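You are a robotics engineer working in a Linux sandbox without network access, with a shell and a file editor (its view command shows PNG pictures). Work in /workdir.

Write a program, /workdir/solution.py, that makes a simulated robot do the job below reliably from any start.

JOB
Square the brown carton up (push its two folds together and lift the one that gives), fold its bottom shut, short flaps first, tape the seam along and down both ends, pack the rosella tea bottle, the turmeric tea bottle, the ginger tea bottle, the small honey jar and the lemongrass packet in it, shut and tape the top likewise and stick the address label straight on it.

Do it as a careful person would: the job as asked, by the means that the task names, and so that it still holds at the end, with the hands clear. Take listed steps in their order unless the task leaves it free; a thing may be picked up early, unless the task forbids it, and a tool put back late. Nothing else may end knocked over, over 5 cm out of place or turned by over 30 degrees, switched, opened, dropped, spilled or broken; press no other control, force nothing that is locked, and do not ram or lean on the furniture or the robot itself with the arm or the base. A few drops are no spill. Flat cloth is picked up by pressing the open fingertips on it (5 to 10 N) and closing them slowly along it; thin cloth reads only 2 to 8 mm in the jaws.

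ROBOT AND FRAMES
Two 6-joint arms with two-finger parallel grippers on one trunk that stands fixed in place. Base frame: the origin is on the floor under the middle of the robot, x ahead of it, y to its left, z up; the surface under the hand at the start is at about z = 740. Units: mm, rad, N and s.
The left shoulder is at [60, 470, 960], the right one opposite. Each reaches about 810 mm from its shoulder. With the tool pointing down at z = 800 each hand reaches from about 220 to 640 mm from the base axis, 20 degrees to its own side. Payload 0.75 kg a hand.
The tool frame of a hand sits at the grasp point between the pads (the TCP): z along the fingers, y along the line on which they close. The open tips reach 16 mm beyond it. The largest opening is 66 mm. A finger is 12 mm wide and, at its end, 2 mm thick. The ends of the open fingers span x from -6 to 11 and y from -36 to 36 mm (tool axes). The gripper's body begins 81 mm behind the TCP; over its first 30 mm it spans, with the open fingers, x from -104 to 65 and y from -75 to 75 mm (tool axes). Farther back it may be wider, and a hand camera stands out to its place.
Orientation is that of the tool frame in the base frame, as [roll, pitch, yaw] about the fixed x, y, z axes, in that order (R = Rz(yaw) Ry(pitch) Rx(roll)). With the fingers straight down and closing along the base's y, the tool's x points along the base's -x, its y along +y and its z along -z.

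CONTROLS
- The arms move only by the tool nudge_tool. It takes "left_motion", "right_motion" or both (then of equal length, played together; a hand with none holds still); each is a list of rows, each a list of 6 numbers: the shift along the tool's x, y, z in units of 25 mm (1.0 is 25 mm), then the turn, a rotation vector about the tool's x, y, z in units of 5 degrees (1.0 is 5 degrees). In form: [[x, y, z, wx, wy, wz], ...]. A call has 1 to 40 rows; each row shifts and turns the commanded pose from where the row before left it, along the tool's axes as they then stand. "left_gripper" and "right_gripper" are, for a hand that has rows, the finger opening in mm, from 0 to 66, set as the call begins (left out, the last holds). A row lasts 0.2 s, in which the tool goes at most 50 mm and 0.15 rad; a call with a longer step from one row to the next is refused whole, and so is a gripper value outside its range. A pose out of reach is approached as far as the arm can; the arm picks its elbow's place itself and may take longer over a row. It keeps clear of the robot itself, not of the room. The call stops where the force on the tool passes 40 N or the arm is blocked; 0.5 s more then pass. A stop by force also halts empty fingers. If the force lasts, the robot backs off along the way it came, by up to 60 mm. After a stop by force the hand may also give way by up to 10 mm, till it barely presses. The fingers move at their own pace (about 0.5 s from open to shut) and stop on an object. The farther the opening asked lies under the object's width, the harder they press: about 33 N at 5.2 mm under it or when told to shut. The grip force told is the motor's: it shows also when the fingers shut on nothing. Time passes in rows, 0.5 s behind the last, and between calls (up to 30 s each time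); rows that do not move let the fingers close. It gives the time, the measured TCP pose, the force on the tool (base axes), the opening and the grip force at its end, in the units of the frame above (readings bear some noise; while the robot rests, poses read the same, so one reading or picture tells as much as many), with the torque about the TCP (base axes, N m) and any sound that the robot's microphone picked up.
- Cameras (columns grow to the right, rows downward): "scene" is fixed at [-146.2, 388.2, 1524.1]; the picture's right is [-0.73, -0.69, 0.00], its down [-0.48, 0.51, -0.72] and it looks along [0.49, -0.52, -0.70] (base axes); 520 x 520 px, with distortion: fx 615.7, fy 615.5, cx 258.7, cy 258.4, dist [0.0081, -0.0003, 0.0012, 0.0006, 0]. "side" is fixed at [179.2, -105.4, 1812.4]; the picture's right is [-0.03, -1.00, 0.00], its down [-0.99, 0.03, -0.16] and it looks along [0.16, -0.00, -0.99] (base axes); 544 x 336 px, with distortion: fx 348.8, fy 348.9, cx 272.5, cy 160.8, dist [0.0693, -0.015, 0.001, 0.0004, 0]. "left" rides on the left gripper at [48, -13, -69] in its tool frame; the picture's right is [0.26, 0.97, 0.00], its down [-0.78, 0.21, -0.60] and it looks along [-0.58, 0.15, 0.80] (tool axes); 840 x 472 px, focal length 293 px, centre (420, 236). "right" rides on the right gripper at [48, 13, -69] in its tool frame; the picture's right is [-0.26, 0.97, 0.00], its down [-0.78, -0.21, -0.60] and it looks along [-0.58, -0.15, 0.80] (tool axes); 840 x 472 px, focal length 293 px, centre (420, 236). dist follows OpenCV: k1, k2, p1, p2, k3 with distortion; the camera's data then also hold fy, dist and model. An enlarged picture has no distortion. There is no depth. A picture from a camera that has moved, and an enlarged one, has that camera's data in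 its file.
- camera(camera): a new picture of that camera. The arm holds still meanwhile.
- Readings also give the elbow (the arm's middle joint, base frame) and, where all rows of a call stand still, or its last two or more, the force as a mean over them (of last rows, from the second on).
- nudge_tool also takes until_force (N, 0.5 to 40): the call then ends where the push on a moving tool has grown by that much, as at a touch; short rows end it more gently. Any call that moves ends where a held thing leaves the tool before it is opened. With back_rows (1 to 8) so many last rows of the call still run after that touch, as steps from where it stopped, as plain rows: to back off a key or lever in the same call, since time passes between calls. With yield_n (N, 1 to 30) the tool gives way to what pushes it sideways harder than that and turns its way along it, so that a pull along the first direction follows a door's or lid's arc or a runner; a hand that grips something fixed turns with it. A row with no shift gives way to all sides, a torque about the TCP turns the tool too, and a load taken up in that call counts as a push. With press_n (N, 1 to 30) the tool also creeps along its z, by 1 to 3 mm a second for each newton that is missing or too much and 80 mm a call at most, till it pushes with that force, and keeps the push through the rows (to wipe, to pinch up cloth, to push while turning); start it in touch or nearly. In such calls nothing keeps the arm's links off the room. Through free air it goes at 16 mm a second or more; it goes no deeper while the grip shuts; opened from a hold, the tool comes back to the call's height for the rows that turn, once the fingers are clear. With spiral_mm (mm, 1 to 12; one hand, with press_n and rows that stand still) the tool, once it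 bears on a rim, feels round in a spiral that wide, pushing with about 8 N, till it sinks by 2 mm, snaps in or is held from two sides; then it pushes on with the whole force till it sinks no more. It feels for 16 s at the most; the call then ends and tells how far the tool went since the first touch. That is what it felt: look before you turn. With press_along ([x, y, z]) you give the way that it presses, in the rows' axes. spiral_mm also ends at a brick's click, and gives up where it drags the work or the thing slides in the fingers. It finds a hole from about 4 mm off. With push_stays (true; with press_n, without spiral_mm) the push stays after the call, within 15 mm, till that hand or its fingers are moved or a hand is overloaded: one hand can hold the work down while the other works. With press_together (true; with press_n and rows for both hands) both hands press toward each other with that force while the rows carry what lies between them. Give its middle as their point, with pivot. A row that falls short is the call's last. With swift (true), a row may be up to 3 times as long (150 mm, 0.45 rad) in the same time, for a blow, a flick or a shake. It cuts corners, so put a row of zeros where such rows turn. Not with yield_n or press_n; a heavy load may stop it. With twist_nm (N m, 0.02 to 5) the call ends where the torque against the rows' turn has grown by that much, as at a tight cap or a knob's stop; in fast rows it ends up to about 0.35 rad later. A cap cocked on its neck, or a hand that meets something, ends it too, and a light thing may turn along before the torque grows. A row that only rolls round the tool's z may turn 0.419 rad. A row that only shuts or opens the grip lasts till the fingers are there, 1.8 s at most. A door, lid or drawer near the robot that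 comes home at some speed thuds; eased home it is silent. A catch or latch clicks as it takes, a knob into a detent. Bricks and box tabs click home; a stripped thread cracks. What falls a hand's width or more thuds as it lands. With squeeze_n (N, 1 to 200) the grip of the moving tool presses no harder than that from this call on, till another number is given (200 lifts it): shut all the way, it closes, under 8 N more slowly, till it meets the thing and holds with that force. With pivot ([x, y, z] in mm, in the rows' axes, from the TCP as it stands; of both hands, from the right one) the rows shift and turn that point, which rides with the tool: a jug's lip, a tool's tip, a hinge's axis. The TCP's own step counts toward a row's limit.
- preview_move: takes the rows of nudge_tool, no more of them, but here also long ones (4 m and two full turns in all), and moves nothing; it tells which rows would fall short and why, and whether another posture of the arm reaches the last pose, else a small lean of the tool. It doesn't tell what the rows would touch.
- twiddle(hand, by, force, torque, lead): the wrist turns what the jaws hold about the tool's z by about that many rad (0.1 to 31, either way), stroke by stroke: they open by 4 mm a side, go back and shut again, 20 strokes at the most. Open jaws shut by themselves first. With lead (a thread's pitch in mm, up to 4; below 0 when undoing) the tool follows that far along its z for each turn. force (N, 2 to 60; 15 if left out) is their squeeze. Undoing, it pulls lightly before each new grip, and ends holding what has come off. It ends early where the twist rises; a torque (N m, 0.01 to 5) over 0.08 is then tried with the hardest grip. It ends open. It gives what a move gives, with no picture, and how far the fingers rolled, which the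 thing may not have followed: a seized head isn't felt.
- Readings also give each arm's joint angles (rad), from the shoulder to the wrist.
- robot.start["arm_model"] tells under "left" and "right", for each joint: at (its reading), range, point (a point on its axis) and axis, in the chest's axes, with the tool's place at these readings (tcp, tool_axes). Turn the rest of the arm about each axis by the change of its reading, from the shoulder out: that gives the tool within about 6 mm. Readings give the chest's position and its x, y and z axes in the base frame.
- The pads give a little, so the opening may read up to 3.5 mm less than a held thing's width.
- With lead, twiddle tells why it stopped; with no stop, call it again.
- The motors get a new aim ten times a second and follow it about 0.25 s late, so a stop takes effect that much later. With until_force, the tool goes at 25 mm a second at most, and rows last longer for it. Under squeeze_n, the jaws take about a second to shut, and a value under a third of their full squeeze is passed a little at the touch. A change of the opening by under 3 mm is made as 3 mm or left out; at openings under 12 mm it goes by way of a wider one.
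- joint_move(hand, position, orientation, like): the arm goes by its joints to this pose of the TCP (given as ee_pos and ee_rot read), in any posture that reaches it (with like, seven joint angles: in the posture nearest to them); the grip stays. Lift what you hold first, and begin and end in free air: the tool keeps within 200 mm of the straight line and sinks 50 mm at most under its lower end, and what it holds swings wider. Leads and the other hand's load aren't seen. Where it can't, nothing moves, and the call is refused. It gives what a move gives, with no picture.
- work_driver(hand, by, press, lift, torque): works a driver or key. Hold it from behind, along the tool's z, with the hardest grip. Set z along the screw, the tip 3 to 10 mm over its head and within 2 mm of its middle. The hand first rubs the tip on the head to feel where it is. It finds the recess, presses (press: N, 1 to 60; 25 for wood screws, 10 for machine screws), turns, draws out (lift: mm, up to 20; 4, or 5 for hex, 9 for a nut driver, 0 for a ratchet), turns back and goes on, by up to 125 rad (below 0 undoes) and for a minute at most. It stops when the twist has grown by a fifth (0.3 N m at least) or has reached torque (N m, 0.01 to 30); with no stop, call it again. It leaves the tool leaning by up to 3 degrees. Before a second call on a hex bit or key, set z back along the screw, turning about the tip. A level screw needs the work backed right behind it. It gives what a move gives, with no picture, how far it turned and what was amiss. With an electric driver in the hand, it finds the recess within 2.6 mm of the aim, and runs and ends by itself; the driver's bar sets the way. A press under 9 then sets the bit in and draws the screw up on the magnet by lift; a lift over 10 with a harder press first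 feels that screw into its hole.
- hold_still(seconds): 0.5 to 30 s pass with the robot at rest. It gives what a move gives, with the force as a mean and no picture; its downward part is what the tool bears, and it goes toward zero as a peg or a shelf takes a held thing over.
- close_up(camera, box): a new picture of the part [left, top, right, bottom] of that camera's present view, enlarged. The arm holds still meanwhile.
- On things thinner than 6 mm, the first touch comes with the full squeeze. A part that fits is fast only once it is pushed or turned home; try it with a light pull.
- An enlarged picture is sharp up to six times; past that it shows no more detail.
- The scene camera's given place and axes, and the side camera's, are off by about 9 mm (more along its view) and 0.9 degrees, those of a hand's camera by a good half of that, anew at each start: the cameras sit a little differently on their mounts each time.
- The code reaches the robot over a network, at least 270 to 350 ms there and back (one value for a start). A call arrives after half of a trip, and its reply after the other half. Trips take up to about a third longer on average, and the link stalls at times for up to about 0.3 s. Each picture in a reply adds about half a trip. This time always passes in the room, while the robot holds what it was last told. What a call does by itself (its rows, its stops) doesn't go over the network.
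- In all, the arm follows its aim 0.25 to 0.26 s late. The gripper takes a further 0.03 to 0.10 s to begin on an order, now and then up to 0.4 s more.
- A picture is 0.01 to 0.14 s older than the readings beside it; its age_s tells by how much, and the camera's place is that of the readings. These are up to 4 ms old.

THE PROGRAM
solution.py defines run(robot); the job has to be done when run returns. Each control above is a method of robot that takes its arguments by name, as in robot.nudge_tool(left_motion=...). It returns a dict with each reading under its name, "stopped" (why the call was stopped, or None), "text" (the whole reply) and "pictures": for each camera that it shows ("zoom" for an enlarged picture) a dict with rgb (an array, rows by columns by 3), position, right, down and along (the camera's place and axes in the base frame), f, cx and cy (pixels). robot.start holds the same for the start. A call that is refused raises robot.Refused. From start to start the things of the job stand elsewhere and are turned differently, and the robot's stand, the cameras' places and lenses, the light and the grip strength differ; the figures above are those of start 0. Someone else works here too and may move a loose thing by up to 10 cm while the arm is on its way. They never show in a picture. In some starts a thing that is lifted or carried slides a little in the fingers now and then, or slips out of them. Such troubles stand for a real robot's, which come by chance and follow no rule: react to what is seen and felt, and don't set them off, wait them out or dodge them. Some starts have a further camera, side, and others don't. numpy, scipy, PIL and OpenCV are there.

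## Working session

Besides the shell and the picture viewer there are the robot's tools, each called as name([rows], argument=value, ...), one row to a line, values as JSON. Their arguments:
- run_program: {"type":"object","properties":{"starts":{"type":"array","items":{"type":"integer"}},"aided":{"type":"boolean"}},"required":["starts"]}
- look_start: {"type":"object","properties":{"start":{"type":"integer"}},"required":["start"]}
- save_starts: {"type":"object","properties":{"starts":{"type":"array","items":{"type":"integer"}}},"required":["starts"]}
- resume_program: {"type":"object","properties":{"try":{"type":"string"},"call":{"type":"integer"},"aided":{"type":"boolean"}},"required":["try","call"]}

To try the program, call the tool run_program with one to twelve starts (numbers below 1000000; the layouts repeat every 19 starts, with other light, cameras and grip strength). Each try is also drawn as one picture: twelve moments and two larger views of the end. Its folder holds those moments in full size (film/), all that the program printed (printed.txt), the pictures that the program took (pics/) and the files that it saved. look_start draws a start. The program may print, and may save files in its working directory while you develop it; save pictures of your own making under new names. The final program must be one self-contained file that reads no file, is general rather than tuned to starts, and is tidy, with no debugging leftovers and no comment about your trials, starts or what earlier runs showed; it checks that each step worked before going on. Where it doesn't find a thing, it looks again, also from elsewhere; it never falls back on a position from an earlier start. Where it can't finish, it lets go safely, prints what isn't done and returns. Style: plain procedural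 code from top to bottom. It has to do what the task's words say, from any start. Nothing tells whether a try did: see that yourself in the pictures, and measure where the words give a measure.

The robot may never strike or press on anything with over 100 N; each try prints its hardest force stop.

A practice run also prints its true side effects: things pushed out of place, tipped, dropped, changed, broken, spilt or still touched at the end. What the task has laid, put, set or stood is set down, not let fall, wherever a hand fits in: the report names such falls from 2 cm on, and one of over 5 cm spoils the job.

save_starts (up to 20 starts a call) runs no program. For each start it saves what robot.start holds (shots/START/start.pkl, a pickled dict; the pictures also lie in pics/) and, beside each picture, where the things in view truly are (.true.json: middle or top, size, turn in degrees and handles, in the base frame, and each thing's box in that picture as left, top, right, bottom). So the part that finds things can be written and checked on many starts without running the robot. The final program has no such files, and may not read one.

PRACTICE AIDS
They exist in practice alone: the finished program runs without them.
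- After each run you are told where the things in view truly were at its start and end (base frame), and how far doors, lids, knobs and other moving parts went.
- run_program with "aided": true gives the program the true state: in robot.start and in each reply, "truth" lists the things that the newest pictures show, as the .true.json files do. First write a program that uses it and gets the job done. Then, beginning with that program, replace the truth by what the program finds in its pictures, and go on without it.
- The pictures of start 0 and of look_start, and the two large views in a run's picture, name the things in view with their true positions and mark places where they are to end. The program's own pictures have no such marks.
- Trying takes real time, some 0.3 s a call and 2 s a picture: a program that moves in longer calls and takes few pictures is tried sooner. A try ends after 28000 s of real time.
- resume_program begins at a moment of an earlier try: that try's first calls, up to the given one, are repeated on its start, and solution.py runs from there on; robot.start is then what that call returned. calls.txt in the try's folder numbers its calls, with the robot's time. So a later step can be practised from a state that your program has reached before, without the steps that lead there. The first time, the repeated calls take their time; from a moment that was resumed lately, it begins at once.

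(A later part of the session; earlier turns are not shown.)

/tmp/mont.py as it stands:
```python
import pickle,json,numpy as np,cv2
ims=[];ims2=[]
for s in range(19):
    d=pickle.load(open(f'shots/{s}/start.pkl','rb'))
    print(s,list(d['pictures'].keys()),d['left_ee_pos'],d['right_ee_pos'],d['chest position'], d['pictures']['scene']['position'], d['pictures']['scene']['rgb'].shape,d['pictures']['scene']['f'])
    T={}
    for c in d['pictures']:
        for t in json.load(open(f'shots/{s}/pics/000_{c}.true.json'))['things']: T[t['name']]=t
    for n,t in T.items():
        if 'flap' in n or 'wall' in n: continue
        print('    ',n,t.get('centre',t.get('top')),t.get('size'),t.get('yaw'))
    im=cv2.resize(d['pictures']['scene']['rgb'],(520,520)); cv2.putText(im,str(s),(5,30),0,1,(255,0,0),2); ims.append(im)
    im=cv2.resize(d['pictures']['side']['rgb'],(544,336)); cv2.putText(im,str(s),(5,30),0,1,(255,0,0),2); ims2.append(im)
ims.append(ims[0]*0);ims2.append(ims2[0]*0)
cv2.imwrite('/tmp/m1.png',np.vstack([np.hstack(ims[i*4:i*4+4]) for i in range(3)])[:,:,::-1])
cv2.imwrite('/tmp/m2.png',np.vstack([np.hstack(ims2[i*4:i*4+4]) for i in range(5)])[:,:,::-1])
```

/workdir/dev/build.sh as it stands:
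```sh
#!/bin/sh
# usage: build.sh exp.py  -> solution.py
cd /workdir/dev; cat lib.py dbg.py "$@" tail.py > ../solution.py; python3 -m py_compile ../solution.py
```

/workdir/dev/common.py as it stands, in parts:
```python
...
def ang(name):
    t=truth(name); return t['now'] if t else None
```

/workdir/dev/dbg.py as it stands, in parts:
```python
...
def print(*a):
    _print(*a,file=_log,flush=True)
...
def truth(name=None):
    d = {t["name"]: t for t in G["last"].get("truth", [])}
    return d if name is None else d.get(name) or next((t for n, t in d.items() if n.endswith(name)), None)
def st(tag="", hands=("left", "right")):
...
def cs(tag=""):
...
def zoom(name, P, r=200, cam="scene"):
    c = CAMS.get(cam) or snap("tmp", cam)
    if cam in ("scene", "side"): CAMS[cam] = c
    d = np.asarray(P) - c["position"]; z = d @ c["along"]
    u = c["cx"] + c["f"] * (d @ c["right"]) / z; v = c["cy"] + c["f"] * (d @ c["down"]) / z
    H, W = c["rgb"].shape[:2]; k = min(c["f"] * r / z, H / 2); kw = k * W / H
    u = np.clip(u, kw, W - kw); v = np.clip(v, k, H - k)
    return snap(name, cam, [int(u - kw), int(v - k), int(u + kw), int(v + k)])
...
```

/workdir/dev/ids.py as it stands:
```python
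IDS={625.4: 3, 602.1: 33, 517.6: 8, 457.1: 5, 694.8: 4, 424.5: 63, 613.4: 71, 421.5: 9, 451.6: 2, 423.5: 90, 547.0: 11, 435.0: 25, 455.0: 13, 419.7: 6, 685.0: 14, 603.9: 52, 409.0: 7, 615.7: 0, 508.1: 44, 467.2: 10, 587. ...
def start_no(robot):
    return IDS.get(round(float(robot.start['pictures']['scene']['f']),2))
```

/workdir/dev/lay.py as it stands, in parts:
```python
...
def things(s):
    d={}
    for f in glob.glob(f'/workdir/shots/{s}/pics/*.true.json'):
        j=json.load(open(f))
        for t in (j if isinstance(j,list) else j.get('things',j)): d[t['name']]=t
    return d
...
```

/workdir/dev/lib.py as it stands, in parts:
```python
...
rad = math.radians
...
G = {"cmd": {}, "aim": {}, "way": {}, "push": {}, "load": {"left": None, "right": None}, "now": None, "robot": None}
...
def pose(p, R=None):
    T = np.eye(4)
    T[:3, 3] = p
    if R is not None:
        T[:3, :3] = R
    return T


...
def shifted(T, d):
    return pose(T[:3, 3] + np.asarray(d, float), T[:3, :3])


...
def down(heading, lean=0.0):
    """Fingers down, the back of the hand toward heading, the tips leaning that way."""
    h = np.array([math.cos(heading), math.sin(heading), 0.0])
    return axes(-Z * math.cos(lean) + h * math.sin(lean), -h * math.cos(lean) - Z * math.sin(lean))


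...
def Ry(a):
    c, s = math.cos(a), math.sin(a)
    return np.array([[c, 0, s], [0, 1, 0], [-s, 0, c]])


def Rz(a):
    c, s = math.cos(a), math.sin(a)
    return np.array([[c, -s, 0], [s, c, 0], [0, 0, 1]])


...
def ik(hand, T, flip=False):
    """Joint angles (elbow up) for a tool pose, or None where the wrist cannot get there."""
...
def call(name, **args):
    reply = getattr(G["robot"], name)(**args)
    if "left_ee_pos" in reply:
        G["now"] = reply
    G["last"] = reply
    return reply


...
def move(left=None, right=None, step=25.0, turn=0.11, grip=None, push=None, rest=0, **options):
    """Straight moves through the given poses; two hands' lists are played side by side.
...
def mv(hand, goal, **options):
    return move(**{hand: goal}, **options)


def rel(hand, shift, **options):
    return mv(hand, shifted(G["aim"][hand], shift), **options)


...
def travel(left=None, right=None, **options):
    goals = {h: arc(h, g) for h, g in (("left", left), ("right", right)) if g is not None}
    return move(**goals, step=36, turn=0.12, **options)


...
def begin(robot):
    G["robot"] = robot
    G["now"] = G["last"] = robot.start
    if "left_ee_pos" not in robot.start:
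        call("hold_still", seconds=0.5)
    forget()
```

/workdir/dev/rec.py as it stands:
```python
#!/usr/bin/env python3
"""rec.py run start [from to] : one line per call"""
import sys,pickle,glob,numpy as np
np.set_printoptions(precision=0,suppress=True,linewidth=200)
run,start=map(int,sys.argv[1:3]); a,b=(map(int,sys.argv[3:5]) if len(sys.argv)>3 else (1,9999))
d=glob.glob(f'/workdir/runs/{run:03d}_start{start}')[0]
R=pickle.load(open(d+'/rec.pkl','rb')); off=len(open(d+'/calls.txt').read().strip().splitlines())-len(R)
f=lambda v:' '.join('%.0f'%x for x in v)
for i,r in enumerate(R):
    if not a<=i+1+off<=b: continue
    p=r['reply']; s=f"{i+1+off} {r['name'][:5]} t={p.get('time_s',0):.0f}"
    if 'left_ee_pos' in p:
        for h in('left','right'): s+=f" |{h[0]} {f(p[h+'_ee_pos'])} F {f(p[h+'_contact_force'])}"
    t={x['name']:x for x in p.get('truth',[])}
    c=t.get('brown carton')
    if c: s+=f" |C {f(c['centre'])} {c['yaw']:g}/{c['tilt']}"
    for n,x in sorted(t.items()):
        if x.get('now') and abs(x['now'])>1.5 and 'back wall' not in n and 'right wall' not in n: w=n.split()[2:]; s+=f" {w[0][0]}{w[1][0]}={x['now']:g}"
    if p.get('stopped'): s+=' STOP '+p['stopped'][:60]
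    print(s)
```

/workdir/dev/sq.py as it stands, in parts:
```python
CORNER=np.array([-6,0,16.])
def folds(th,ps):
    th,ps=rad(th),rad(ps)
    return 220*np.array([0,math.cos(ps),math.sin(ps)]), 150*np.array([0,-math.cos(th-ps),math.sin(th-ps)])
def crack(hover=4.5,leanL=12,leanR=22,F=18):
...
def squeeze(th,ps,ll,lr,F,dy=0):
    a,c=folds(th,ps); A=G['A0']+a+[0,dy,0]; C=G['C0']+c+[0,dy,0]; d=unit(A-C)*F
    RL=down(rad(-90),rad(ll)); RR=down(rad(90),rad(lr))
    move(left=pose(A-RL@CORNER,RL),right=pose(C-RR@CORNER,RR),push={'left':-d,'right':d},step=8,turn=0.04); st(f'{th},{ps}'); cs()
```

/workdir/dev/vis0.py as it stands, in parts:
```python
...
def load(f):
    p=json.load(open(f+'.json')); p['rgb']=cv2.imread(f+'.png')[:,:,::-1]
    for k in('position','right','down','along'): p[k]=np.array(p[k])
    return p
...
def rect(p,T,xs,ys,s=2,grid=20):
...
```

View /workdir/start0/pics/000_scene.png

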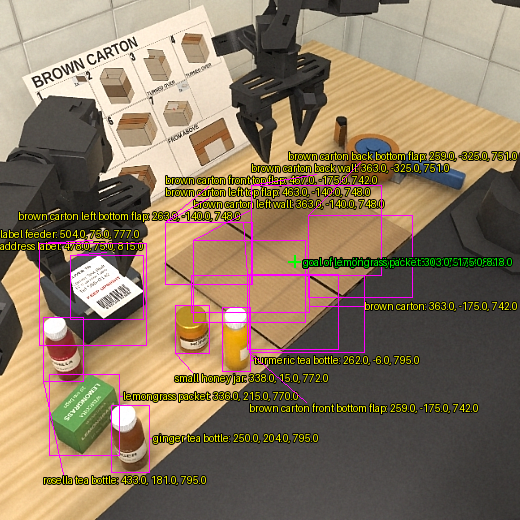

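```bash
cd /workdir; ls runs | tail -30; cat shots/14/pics/000_scene.true.json | head -c 6000; echo; cd dev; ./rec.py 25 33 | tail -20; cat mont.py vis0.py lay.py tail.py
```

```text
013_start14
014_start14
014_start6
015_start14
015_start6
017_start14
017_start33
017_start6
018_start14
018_start33
018_start6
019_start14
019_start33
019_start6
020_start14
020_start6
021_start14
021_start33
022_start14
022_start33
023_start14
023_start33
024_start14
025_start14
025_start33
025_start52
026_start14
026_start33
026_start52
026_start71
{"time_s": 0.0, "things": [{"name": "brown carton", "centre": [363.0, -75.0, 742.0], "size": [220.0, 131.0, 4.0], "yaw": -90.0, "tilt": 0, "foot_top_z": [740.0, 743.0], "box": [242, 303, 330, 327]}, {"name": "rosella tea bottle", "centre": [421.0, 278.0, 795.0], "size": [39.0, 39.0, 111.0], "yaw": 113.0, "tilt": 0, "foot_top_z": [740.0, 851.0], "box": [161, 378, 199, 457]}, {"name": "brown carton inside", "top": [303.0, -75.0, 818.0], "size": [208.0, 138.0], "yaw": -90.0}, {"name": "turmeric tea bottle", "centre": [247.0, 180.0, 795.0], "size": [39.0, 39.0, 111.0], "yaw": -92.0, "tilt": 0, "foot_top_z": [740.0, 851.0], "box": [327, 351, 363, 429]}, {"name": "ginger tea bottle", "centre": [251.0, 255.0, 795.0], "size": [39.0, 39.0, 111.0], "yaw": -106.0, "tilt": 0, "foot_top_z": [740.0, 851.0], "box": [307, 400, 346, 480]}, {"name": "small honey jar", "centre": [316.0, 140.0, 772.0], "size": [50.0, 50.0, 64.0], "yaw": 88.0, "tilt": 0, "foot_top_z": [740.0, 804.0], "box": [277, 334, 317, 393]}, {"name": "lemongrass packet", "centre": [334.0, 259.0, 770.0], "size": [80.0, 45.0, 60.0], "yaw": 87.0, "tilt": 0, "foot_top_z": [740.0, 800.0], "box": [225, 390, 286, 484]}, {"name": "address label", "centre": [478.0, 175.0, 815.0], "size": [76.0, 114.0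, 0.0], "yaw": -90.0, "tilt": 0, "foot_top_z": [814.0, 816.0], "box": [115, 301, 221, 365]}, {"name": "brown carton left wall", "centre": [363.0, -40.0, 748.0], "moves": "turns", "axis": [-1.0, 0.0, 0.0], "pivot": [363.0, -115.0, 749.0], "now": 2.0, "shut_open": [90.0, 0.0], "box": [244, 238, 350, 324]}, {"name": "brown carton left bottom flap", "centre": [263.0, -40.0, 748.0], "handles": [[233.0, -64.0, 749.0]], "moves": "turns", "axis": [0.0, -1.0, 0.03], "pivot": [301.0, -40.0, 748.0], "now": 0.0, "shut_open": [90.0, 0.0], "box": [327, 255, 398, 335]}, {"name": "brown carton front bottom flap", "centre": [259.0, -75.0, 742.0], "handles": [[229.0, -39.0, 742.0]], "moves": "turns", "axis": [0.0, 1.0, 0.0], "pivot": [297.0, -75.0, 742.0], "now": 0.0, "shut_open": [90.0, 0.0], "box": [330, 244, 406, 337]}, {"name": "brown carton left top flap", "centre": [463.0, -40.0, 748.0], "handles": [[493.0, -40.0, 748.0]], "moves": "turns", "axis": [0.0, 1.0, -0.03], "pivot": [425.0, -40.0, 748.0], "now": 0.0, "shut_open": [90.0, 0.0], "box": [197, 229, 274, 303]}, {"name": "brown carton front top flap", "centre": [467.0, -75.0, 742.0], "handles": [[497.0, -75.0, 742.0]], "moves": "turns", "axis": [0.0, -1.0, 0.0], "pivot": [429.0, -75.0, 742.0], "now": 0.0, "shut_open": [90.0, 0.0], "box": [195, 228, 272, 304]}, {"name": "brown carton back wall", "centre": [363.0, -225.0, 751.0], "moves": "turns", "axis": [-1.0, 0.0, 0.0], "pivot": [363.0, -335.0, 749.0], "now": 178.0, "shut_open": [90.0, 0.0], "box": [272, 167, 379, 255]}, {"name": "brown carton back bottom flap", "centre": [259.0, -225.0, 751.0], "handles": [[229.0, -261.0, 751.0]], "moves": "turns", "axis": [0.0, -1.0, 0.0], "pivot": [297.0, -225.0, 751.0], "now": 0.0, "shut_open": [90.0, 0.0], "box": [353, 178, 420, 264]}, {"name":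 "brown carton back top flap", "centre": [467.0, -225.0, 751.0], "handles": [[497.0, -225.0, 751.0]], "moves": "turns", "axis": [0.0, 1.0, 0.0], "pivot": [429.0, -225.0, 751.0], "now": 0.0, "shut_open": [90.0, 0.0], "box": [229, 158, 302, 237]}]}
20 camer t=0 |C 372 -215 754 -95/6 lw=91
21 close t=0 |C 372 -215 754 -95/6 lw=91.1
22 nudge t=39 |l 363 -100 765 F -4 9 3 |r 362 -330 908 F -4 -3 16 |C 372 -215 754 -94/7 lw=97.3
23 nudge t=41 |l 364 -26 822 F 5 -7 -6 |r 363 -328 909 F -3 -2 16 |C 372 -214 742 -94/0 lw=91.5
24 nudge t=45 |l 301 198 951 F 6 -6 -0 |r 363 -328 909 F -4 -2 15 |C 372 -214 742 -94/0 lw=91.5
25 nudge t=47 |l 301 200 951 F 6 -7 -1 |r 364 -303 906 F 0 -1 13 |C 372 -214 742 -94/0 lw=101.2
26 nudge t=48 |l 301 200 951 F 6 -6 -0 |r 360 -266 892 F -1 -0 9 |C 364 -218 742 -94/0 lw=118.8
27 nudge t=50 |l 301 200 951 F 5 -7 -1 |r 359 -242 864 F -4 -4 3 |C 362 -220 742 -94/0 lw=134
28 nudge t=52 |l 301 200 951 F 6 -6 -0 |r 372 -211 860 F -11 -12 35 |C 376 -190 742 -97/0 lw=135
29 nudge t=53 |l 301 200 952 F 1 -2 -0 |r 373 -210 857 F 4 4 -2 |C 379 -183 742 -98/0 lw=134.4 STOP stopped in row 2 (right hand): the force on the tool passed 
30 nudge t=55 |l 301 200 952 F 1 -2 0 |r 378 -202 852 F 4 3 -1 |C 387 -172 742 -100/0 lw=134.7 STOP stopped in row 6 (right hand): the force on the tool passed 
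31 nudge t=57 |l 301 200 952 F 1 -0 -0 |r 384 -195 849 F 5 2 -2 |C 394 -163 742 -101/0 lw=134.7 STOP stopped in row 6 (right hand): the force on the tool passed 
32 close t=0 |C 394 -163 742 -101/0
33 nudge t=60 |l 301 200 952 F 1 -0 -0 |r 381 -197 845 F -0 -1 3 |C 394 -162 742 -101/0 STOP stopped in row 6 (right hand): the force on the tool passed 
34 nudge t=61 |l 301 200 952 F 2 -2 -0 |r 364 -218 856 F 6 4 -4 |C 392 -159 742 -101/0
35 nudge t=63 |l 301 200 952 F 1 -1 -0 |r 362 -258 889 F 6 4 -2 |C 393 -155 742 -102/0
36 nudge t=66 |l 301 200 952 F 0 -1 -0 |r 363 -306 909 F 7 2 -2 |C 393 -155 742 -102/0
37 nudge t=67 |l 301 200 952 F 1 -2 0 |r 363 -332 913 F 5 2 -2 |C 393 -155 742 -102/0
38 nudge t=68 |l 301 200 952 F 0 -1 0 |r 363 -352 942 F -0 1 -4 |C 393 -155 742 -102/0
39 close t=0 |C 393 -155 742 -102/0
#!/usr/bin/env python3
"""mont.py [-c cols] [-w width] [-r run] names... -> /tmp/a.png ; name[:l,t,r,b]"""
import sys,glob,cv2,numpy as np,argparse,os
ap=argparse.ArgumentParser(); ap.add_argument('-c',type=int,default=3); ap.add_argument('-w',type=int,default=500); ap.add_argument('-r',default=None); ap.add_argument('-s',default=None); ap.add_argument('-o',default='/tmp/a.png'); ap.add_argument('n',nargs='*')
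a=ap.parse_args()
runs=sorted(glob.glob('/workdir/runs/*'),key=lambda p:int(os.path.basename(p).split('_')[0]))
num=lambda r:int(os.path.basename(r).split('_')[0])
n0=num(runs[-1]) if a.r is None else int(a.r)
ds=[r for r in runs if num(r)==n0 and (a.s is None or r.endswith('start'+a.s))]; d=ds
ims=[]
for n in a.n or ['*']:
    n,_,box=n.partition(':')
    for f in sorted(glob.glob(n) if n.startswith('/') else sum((glob.glob(f'{d}/{n}.png') for d in ds),[])):
        if f.endswith('film.png') and n=='*': continue
        im=cv2.imread(f)
        if box:
            l,t,r,b=map(int,box.split(',')); im=im[t:b,l:r]
        im=cv2.resize(im,(a.w,round(im.shape[0]*a.w/im.shape[1])),interpolation=cv2.INTER_AREA if im.shape[1]>a.w else cv2.INTER_CUBIC)
        cv2.putText(im,(f.split('start')[-1].split('/')[0]+' ' if len(ds)>1 else '')+os.path.basename(f)[:-4],(4,18),0,.6,(255,255,0),2); ims.append(im)
rows=[]
for i in range(0,len(ims),a.c):
    r=ims[i:i+a.c]; h=max(x.shape[0] for x in r)
    r=[np.pad(x,((0,h-x.shape[0]),(0,0),(0,0))) for x in r]+[np.zeros((h,a.w,3),np.uint8)]*(min(a.c,len(ims))-len(r))
    rows.append(np.hstack(r))
cv2.imwrite(a.o,np.vstack(rows)); print(d,len(ims))
import json,numpy as np,cv2,sys
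from lib import *
def load(f):
    p=json.load(open(f+'.json')); p['rgb']=cv2.imread(f+'.png')[:,:,::-1]
    for k in('position','right','down','along'): p[k]=np.array(p[k])
    return p
def project(p,P):
    d=np.asarray(P,float)-p['position']; z=d@p['along']; x=d@p['right']/z; y=d@p['down']/z
    if 'dist' in p:
        k1,k2,p1,p2,k3=p['dist']; r=x*x+y*y; s=1+r*(k1+r*(k2+r*k3))
        x,y=x*s+2*p1*x*y+p2*(r+2*x*x),y*s+p1*(r+2*y*y)+2*p2*x*y
    return np.stack([p['cx']+p['f']*x,p['cy']+p.get('fy',p['f'])*y],-1)
def rect(p,T,xs,ys,s=2,grid=20):
    x,y=np.meshgrid(np.arange(xs[0],xs[1],1/s),np.arange(ys[1],ys[0],-1/s))
    uv=project(p,at(T,np.stack([x,y,0*x],-1))).astype(np.float32)
    im=cv2.remap(np.ascontiguousarray(p['rgb']),uv[...,0],uv[...,1],cv2.INTER_CUBIC)
    if grid:
        o=im.copy()
        for g in range(int(np.ceil(xs[0]/grid))*grid,int(xs[1]),grid):
            u=int((g-xs[0])*s); cv2.line(o,(u,0),(u,9999),(255,255,255),1); cv2.putText(im,str(g),(u+1,10),0,.33,(0,0,0)) ; cv2.putText(o,str(g),(u+1,10),0,.33,(0,0,0))
        for g in range(int(np.ceil(ys[0]/grid))*grid,int(ys[1]),grid):
            v=int((ys[1]-g)*s); cv2.line(o,(0,v),(9999,v),(255,255,255),1); cv2.putText(im,str(g),(1,v-1),0,.33,(0,0,0)); cv2.putText(o,str(g),(1,v-1),0,.33,(0,0,0))
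        im=cv2.addWeighted(im,.7,o,.3,0)
    return im
import json,glob,numpy as np,cv2
from lib import *
from vis0 import *
def things(s):
    d={}
    for f in glob.glob(f'/workdir/shots/{s}/pics/*.true.json'):
        j=json.load(open(f))
        for t in (j if isinstance(j,list) else j.get('things',j)): d[t['name']]=t
    return d
if __name__=='__main__':
  ims=[]
  k=0.33
  for s in range(19):
    d=things(s)
    p=load(f'/workdir/shots/{s}/pics/000_side')
    # top-down, x up, y left
    T=pose([0,0,740],Rz(rad(-90)))
    im=rect(p,T,(-420,760),(100,860),k,0).copy()
    def px(P): return (int((-P[1]+420)*k),int((860-P[0])*k))
    def box(c,yaw,x0,x1,y0,y1,col):
        C=pose(c,Rz(rad(yaw))); cv2.polylines(im,[np.array([px(at(C,[x,y,0])) for x,y in((x0,y0),(x1,y0),(x1,y1),(x0,y1))])],True,col,1)
    for n,t in d.items():
        if n=='brown carton': box(t['centre'],t['yaw'],-110,260,-140,140,(255,255,0))
        elif 'carton' in n or 'size' not in t or 'centre' not in t: continue
        else: box(t['centre'],t['yaw'],-t['size'][0]/2,t['size'][0]/2,-t['size'][1]/2,t['size'][1]/2,(0,255,255) if 'gun' in n or 'label' in n else (255,0,255))
    cv2.putText(im,str(s),(3,14),0,.55,(255,0,0),2)
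    ims.append(im)
  ims.append(ims[0]*0)
  cv2.imwrite('/tmp/a.png',np.vstack([np.hstack(ims[i:i+4]) for i in range(0,20,4)])[:,:,::-1])

_run = run
def run(robot):
    try:
        _run(robot)
    except Exception:
        import traceback
        print([l.strip()[:150] for l in traceback.format_exc().splitlines() if not set(l)<=set(" ~^") and 'File' not in l][3:], G.get("why"))
    if REC: REC[-1]["G"] = state()
    pickle.dump(REC, open("rec.pkl", "wb"))
```

```bash
cd /workdir/dev; ls ../runs/019_start6 ../runs/020_start6; python3 - <<'E'
from vis0 import *
from lay import things
print(things(6)['blue tape gun']); print(things(14)['blue tape gun'])
import glob
for r in ('019_start6','020_start6'):
  for f in glob.glob(f'/workdir/runs/{r}/g0.png'):
    p=load(f[:-4]); g=things(6)['blue tape gun']
    T=pose([g['centre'][0],g['centre'][1],790],Rz(rad(g['yaw'])))
    cv2.imwrite('/tmp/g.png',rect(p,T,(-170,190),(-90,90),3,20)[:,:,::-1])
E
./mont.py -c 2 -w 600 -r 19 -s 6 'h*' 'i*'; python3 - <<'E'
import cv2,numpy as np
a=cv2.imread('/tmp/a.png'); g=cv2.imread('/tmp/g.png'); g=cv2.resize(g,(1200,600)); cv2.imwrite('/tmp/a.png',np.vstack([g,a[:1200]]))
E
```

```text
../runs/019_start6:
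calls.txt
film
film.png
g0.json
g0.png
h1.json
h1.png
h2.json
h2.png
h3.json
h3.png
h4.json
h4.png
i2.json
i2.png
i3.json
i3.png
log.txt
pics
printed.txt
rec.pkl
solution.py
tmp.json
tmp.png

../runs/020_start6:
calls.txt
film
film.png
log.txt
pics
printed.txt
rec.pkl
solution.py
['/workdir/runs/019_start6'] 6Traceback (most recent call last):
  File "<stdin>", line 3, in <module>
KeyError: 'blue tape gun'
[ WARN:0@0.038] global loadsave.cpp:275 findDecoder imread_('/tmp/g.png'): can't open/read file: check file path/integrity
Traceback (most recent call last):
  File "<stdin>", line 2, in <module>
cv2.error: OpenCV(4.12.0) /io/opencv/modules/imgproc/src/resize.cpp:4208: error: (-215:Assertion failed) !ssize.empty() in function 'resize'
```

View /tmp/a.png

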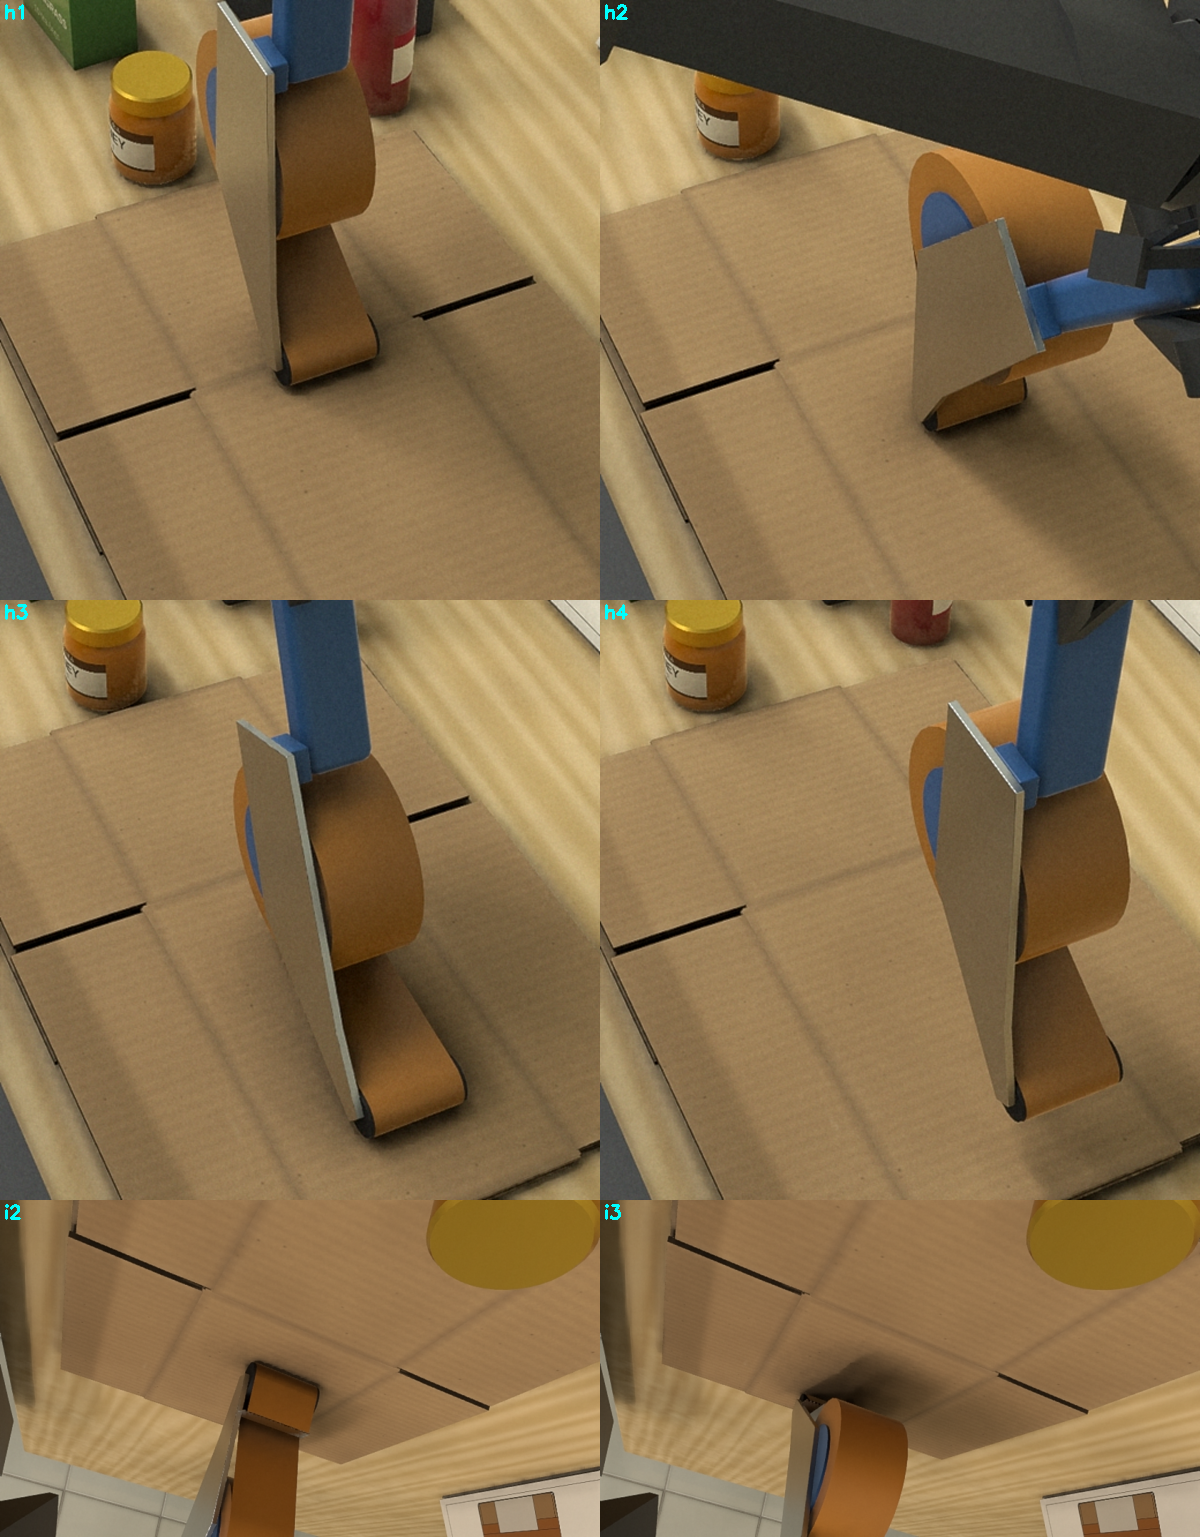

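```bash
cd /workdir/dev; python3 - <<'E'
from vis0 import *
from lay import things
import glob
p=load('/workdir/runs/019_start6/g0')
g=[t for t in p['truth'] if 'gun' in t['name']][0]; print(g)
ims=[]
for z in (745,795):
    T=pose([g['centre'][0],g['centre'][1],z],Rz(rad(g['yaw'])))
    ims.append(rect(p,T,(-170,190),(-90,90),3,20)[:,:,::-1])
cv2.imwrite('/tmp/a.png',np.vstack(ims))
print([ (s,[n for n in things(s) if 'gun' in n]) for s in range(19)])
E
cat ../runs/019_start6/printed.txt | head -30
```

```text
{'name': 'blue tape gun', 'centre': [372.0, -571.0, 769.0], 'size': [307.0, 125.0, 58.0], 'yaw': 10.0, 'tilt': 0, 'foot_top_z': [740.0, 798.0], 'handles': [[283.0, -604.0, 769.0]]}
[(0, []), (1, []), (2, []), (3, []), (4, []), (5, []), (6, []), (7, []), (8, []), (9, []), (10, []), (11, []), (12, []), (13, []), (14, []), (15, []), (16, []), (17, ['blue tape gun']), (18, [])]
```

View /tmp/a.png

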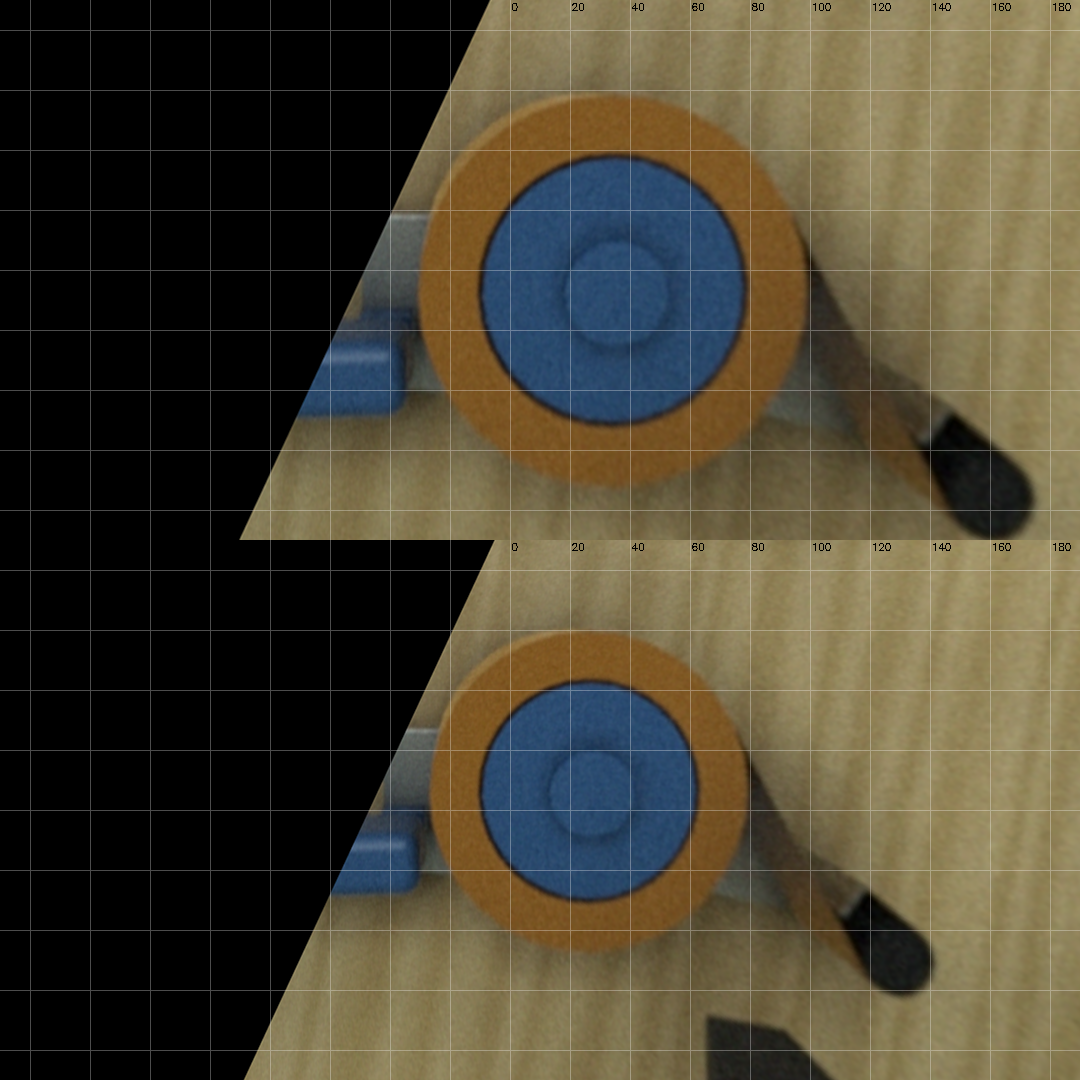

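```bash
cd /workdir/dev; python3 - <<'E'
from lay import things
for s in range(19):
    d=things(s); f=lambda n:(' '.join('%4d'%v for v in d[n]['centre'][:2])+' %4d'%d[n]['yaw']) if n in d else '      ?       '
    print('%2d'%s,'C',f('brown carton'),'|F',f('label feeder'),'|L',f('address label'),'|',' '.join('%s(%d,%d)'%(n[0],*d[n]['centre'][:2]) for n in ('rosella tea bottle','turmeric tea bottle','ginger tea bottle','small honey jar','lemongrass packet') if n in d))
print(sorted(set(n for s in range(19) for n in things(s))))
E
python3 lay.py
```

```text
 0 C  363 -175  -90 |F  504   75  -90 |L  478   75  -90 | r(433,181) t(262,-6) g(250,204) s(338,15) l(336,215)
 1 C       ?        |F  604  125  -90 |L  578  125  -90 | r(373,212) t(348,60) g(414,282) s(532,16) l(429,115)
 2 C  413 -225  -90 |F       ?        |L  528   25  -90 | r(325,134) t(366,-50) g(323,33) s(443,-49) l(414,103)
 3 C  349 -175  -75 |F       ?        |L  572  131  -82 | r(310,1) t(402,162) g(344,283) s(407,50) l(466,251)
 4 C  307 -240  -79 |F  533  -21 -122 |L  511   -7 -122 | r(242,-38) t(342,-54) g(240,22) s(380,49) l(361,185)
 5 C  303 -240  -93 |F  470  -15 -108 |L  446   -7 -108 | r(306,74) t(214,20) g(246,174) s(311,-2) l(370,187)
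 6 C  363 -175  -90 |F       ?        |L  478   75  -90 | r(500,-28) t(288,209) g(360,232) s(352,-26) l(356,114)
 7 C  435 -127  -52 |F  636  141 -107 |L  611  149 -107 | r(343,58) t(323,186) g(353,306) s(450,105) l(451,286)
 8 C  390 -200  -82 |F  484   21  -98 |L  458   25  -98 | r(256,172) t(232,18) g(348,131) s(332,15) l(525,151)
 9 C  353 -207  -97 |F  508   36  -85 |L  482   34  -85 | r(502,-72) t(300,29) g(291,120) s(371,-45) l(453,163)
10 C  462 -215  -56 |F  615   83  -88 |L  589   82  -88 | r(312,-19) t(407,-37) g(385,72) s(492,216) l(443,141)
11 C       ?        |F       ?        |L  549  -21 -100 | r(283,-103) t(421,-24) g(297,210) s(354,57) l(422,155)
12 C  363 -114  -78 |F       ?        |L  562  145  -99 | r(412,148) t(575,13) g(276,135) s(363,49) l(314,230)
13 C  526 -246 -121 |F  581   91  -66 |L  558   80  -66 | r(434,206) t(452,20) g(348,103) s(415,-47) l(330,238)
14 C  363  -75  -90 |F       ?        |L  478  175  -90 | r(421,278) t(247,180) g(251,255) s(316,140) l(334,259)
15 C  330 -158  -72 |F       ?        |L  446  137  -89 | r(213,267) t(267,160) g(346,287) s(223,55) l(336,165)
16 C  379 -233  -87 |F       ?        |L  525  -35  -81 | r(364,205) t(313,37) g(467,120) s(272,233) l(268,146)
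17 C  336 -263  -84 |F  534   17  -78 |L  509   12  -78 | r(276,-86) t(338,-82) g(443,211) s(336,137) l(389,43)
18 C  477 -272  -73 |F       ?        |L  567  -10  -77 | r(288,-73) t(270,60) g(342,184) s(399,-2) l(426,113)
['address label', 'blue tape gun', 'brown carton', 'brown carton back bottom flap', 'brown carton back top flap', 'brown carton back wall', 'brown carton front bottom flap', 'brown carton front top flap', 'brown carton inside', 'brown carton left bottom flap', 'brown carton left top flap', 'brown carton left wall', 'brown carton right bottom flap', 'brown carton right wall', 'ginger tea bottle', 'label feeder', 'lemongrass packet', 'rosella tea bottle', 'small honey jar', 'turmeric tea bottle']
```

View /tmp/a.png

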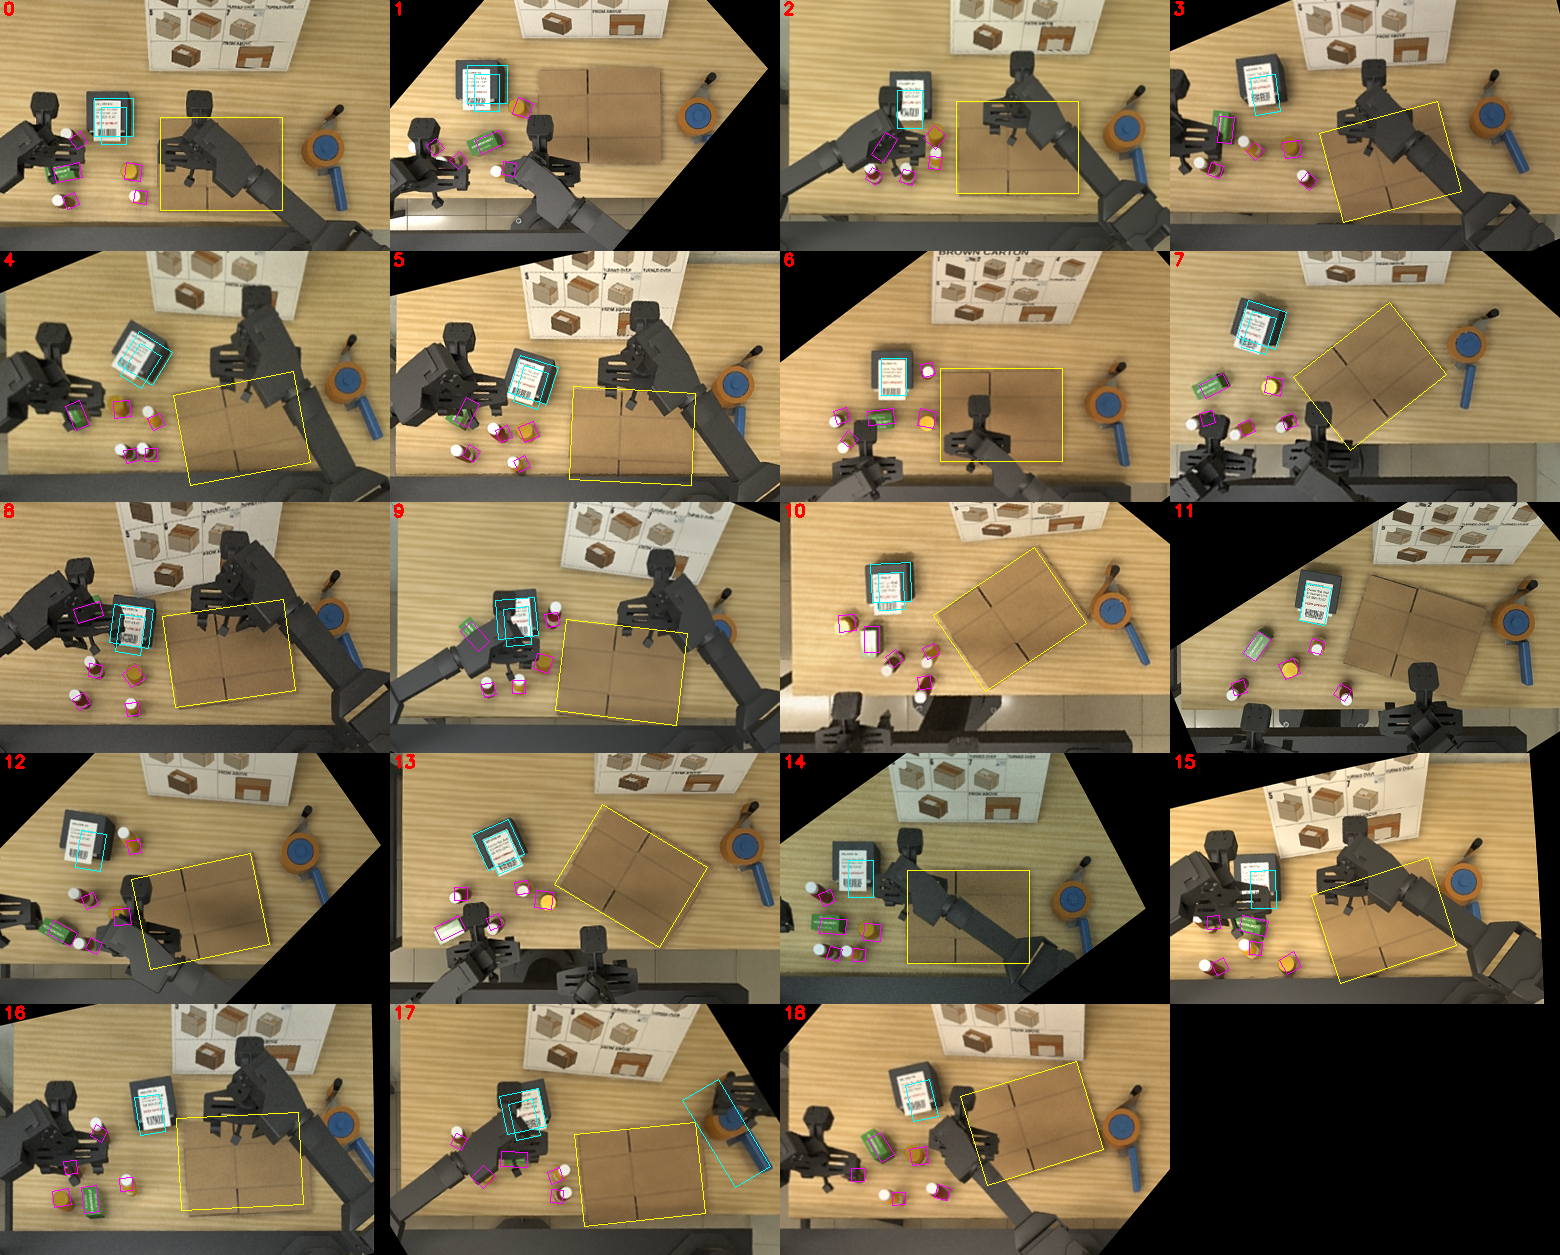

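```bash
cd /workdir/dev; cat > st.py <<'E'
HANDS=(('left',1),('right',-1))
def look(n,P=None,r=240):
    zoom(n,[350,-170,850] if P is None else P,r); cs(n)
def flatten(top,hold):
    crack()
    for a in ((30,4,18,22,14,-20),(45,6,28,20,11,-50),(60,6,40,20,8,-85),(75,6,46,20,6,-120),(84,4,50,20,5,-150)): squeeze(*a)
    RR=down(rad(90),rad(20))
    def go(th,F):
        C=G['C0']+folds(th,0)[1]+[0,-150,0]
        mv('right',pose(C-RR@CORNER,RR),push=F,step=8); st(f'{th}',['right']); cs()
    go(88,[0,4,-12])
    rel('left',[0,90,60]); cs('left off')
    for th,F in ((100,[0,3,-12]),(115,[0,2,-11]),(top,[0,0,-9])): go(th,F)
    call('hold_still',seconds=hold); cs('held')
    go(115,[0,0,-4]); go(100,[0,0,-1]); go(88,[0,0,0])
    rel('right',[0,-25,25],step=8); look('z1')
def clamp(c,yaw,phi,inc,off,half=110):
    """poses of both hands on the short walls; c carton middle, off grip point in the carton's (rotating) frame"""
    B=Rz(yaw)@Ry(phi); out={}
    for h,s in HANDS:
        R=B@down(-s*math.pi/2,math.pi/2-inc)
        out[h]=pose(c+B@(np.array(off)+[0,s*half,0])-R@[-6*np.clip(inc/0.15,-1,1),0,16],R)
    return out
def squeezing(yaw,F): return {h:Rz(yaw)@[0,-s*F,0] for h,s in HANDS}
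def stand(goal,F=8):
    t=truth('brown carton'); yaw=rad(t['yaw']+90); th=rad(ang('left wall') or 90)
    c=np.array(t['centre'])+Rz(yaw)@[0,-75*math.cos(th),73]
    off=[-15,0,10]; inc=rad(35)
    a=clamp(c,yaw,0,inc,off,140)
    travel(**{h:shifted(T,[0,0,110]) for h,T in a.items()},grip=66)
    move(**a); move(**clamp(c,yaw,0,inc,off,113),step=8); st('near')
    move(**clamp(c,yaw,0,inc,off),push=squeezing(yaw,F),rest=4); st('clamp'); cs()
    top=np.array([goal[0],goal[1],925.])
    path=[clamp(c+[0,0,40],yaw,0,inc,off)]+[clamp(c+[0,0,40]+(top-c-[0,0,40])*min(1,k/6),yaw*(1-k/9),rad(10*k),inc*(1-k/9),off) for k in range(1,10)]
    move(**{h:[p[h] for p in path] for h,s in HANDS},push=squeezing(0,F),step=15,turn=0.09); st('turned'); look('z2')
    e=np.array([goal[0],goal[1],879.])
    move(**clamp(e,0,rad(90),0,off),push=squeezing(0,F),step=8); st('down'); cs()
    move(**clamp(e,0,rad(90),0,off,140),step=8); look('z3'); print(truth('brown carton'),truth('inside'))
def BOX(rim=946):
    """frame at the middle of the rim, y along the seam"""
    t=truth('inside')
    yaw=(t['yaw']+180)%180-90
    return pose([t['top'][0],t['top'][1],rim],Rz(rad(yaw)))
def short_pose(B,s,phi,r,lean,clear=0):
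    R=down(-s*math.pi/2,lean)
    d=np.array([0,-s*math.sin(phi),math.cos(phi)]); n=np.array([0,s*math.cos(phi),math.sin(phi)])
    p=np.array([0,s*106.5,-3.5])+r*d+(3.5+clear+6*abs(n@R[:,0]))*n
    return B@pose(p-16*R[:,2],R),-B[:3,:3]@n
def shorts(B,top=135,hold=8,r=42,F=4):
    def go(phis,lean,F,clear=0,**k):
        P={h:[short_pose(B,s,rad(p),r,rad(lean),clear) for p in phis] for h,s in HANDS}
        move(**{h:[p[0] for p in P[h]] for h in P},push={h:P[h][-1][1]*F for h in P},**k); st(f's{phis[-1]}'); cs()
    go([0],45,0,25,grip=0)
    go([0],45,0,2,step=8)
    go([10,20,30],42,2,step=6); go([45,60],36,F,step=6); go([75,90],30,F,step=6); go([105,120,top],25,F,step=6)
    look('z4'); call('hold_still',seconds=hold); cs('held')
    go([120,100,80],25,0,step=8)
    move(**{h:shifted(G['aim'][h],B[:3,:3]@[0,s*70,70]) for h,s in HANDS}); look('z5')
E
cat > e11.py <<'E'
def run(robot):
    n=start_no(robot)
    begin(robot)
    top,hold={14:(130,3),33:(130,8),52:(130,16),71:(120,25)}[n]
    flatten(top,hold)
    stand((330,-160))
    shorts(BOX(),135,hold)
E
cat > chk.py <<'E'
from lib import *
exec(open('common.py').read()); exec(open('st.py').read())
np.set_printoptions(precision=2,suppress=True,linewidth=200)
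c=np.array([363,-225,815.]); off=[-15,0,10]; inc=rad(35); top=np.array([330,-160,925.])
path=[clamp(c+[0,0,40]+(top-c-[0,0,40])*min(1,k/6),0,rad(10*k),inc*(1-k/9),off) for k in range(0,10)]
for h,s in HANDS:
    for p in path[::3]: print(h,ik(h,p[h]))
    for ph,l in((0,45),(90,30),(135,25)): print(ph,ik(h,short_pose(pose([330,-160,946]),s,rad(ph),42,rad(l))[0]))
E
python3 chk.py; ./build.sh ids.py common.py sq.py st.py e11.py
```

```text
left [ 0.95  0.72  1.41  1.31  0.51 -1.66]
left [ 0.84  0.68  1.54  1.64  0.87 -1.57]
left [ 0.79  0.6   1.75  1.96  1.07 -1.36]
left [ 0.83  0.61  1.83  2.27  1.08 -1.06]
0 [ 0.93  0.37  1.48  0.68  0.74 -1.02]
90 [ 1.04  0.66  0.98  0.3   1.05 -0.62]
135 [ 1.05  0.72  0.96  0.24  1.09 -0.59]
right [-0.16  0.24  2.33  1.1   1.14 -2.52]
right [-0.1   0.33  2.22  1.12  1.45 -2.02]
right [-0.04  0.34  2.29  1.33  1.59 -1.58]
right [-0.06  0.37  2.37  1.52  1.59 -1.18]
0 [ 0.16 -0.19  2.2   0.87  1.15 -1.79]
90 [ 0.47 -0.09  2.11  0.58  0.96 -1.4 ]
135 [ 0.5  -0.04  2.13  0.49  0.9  -1.35]
```

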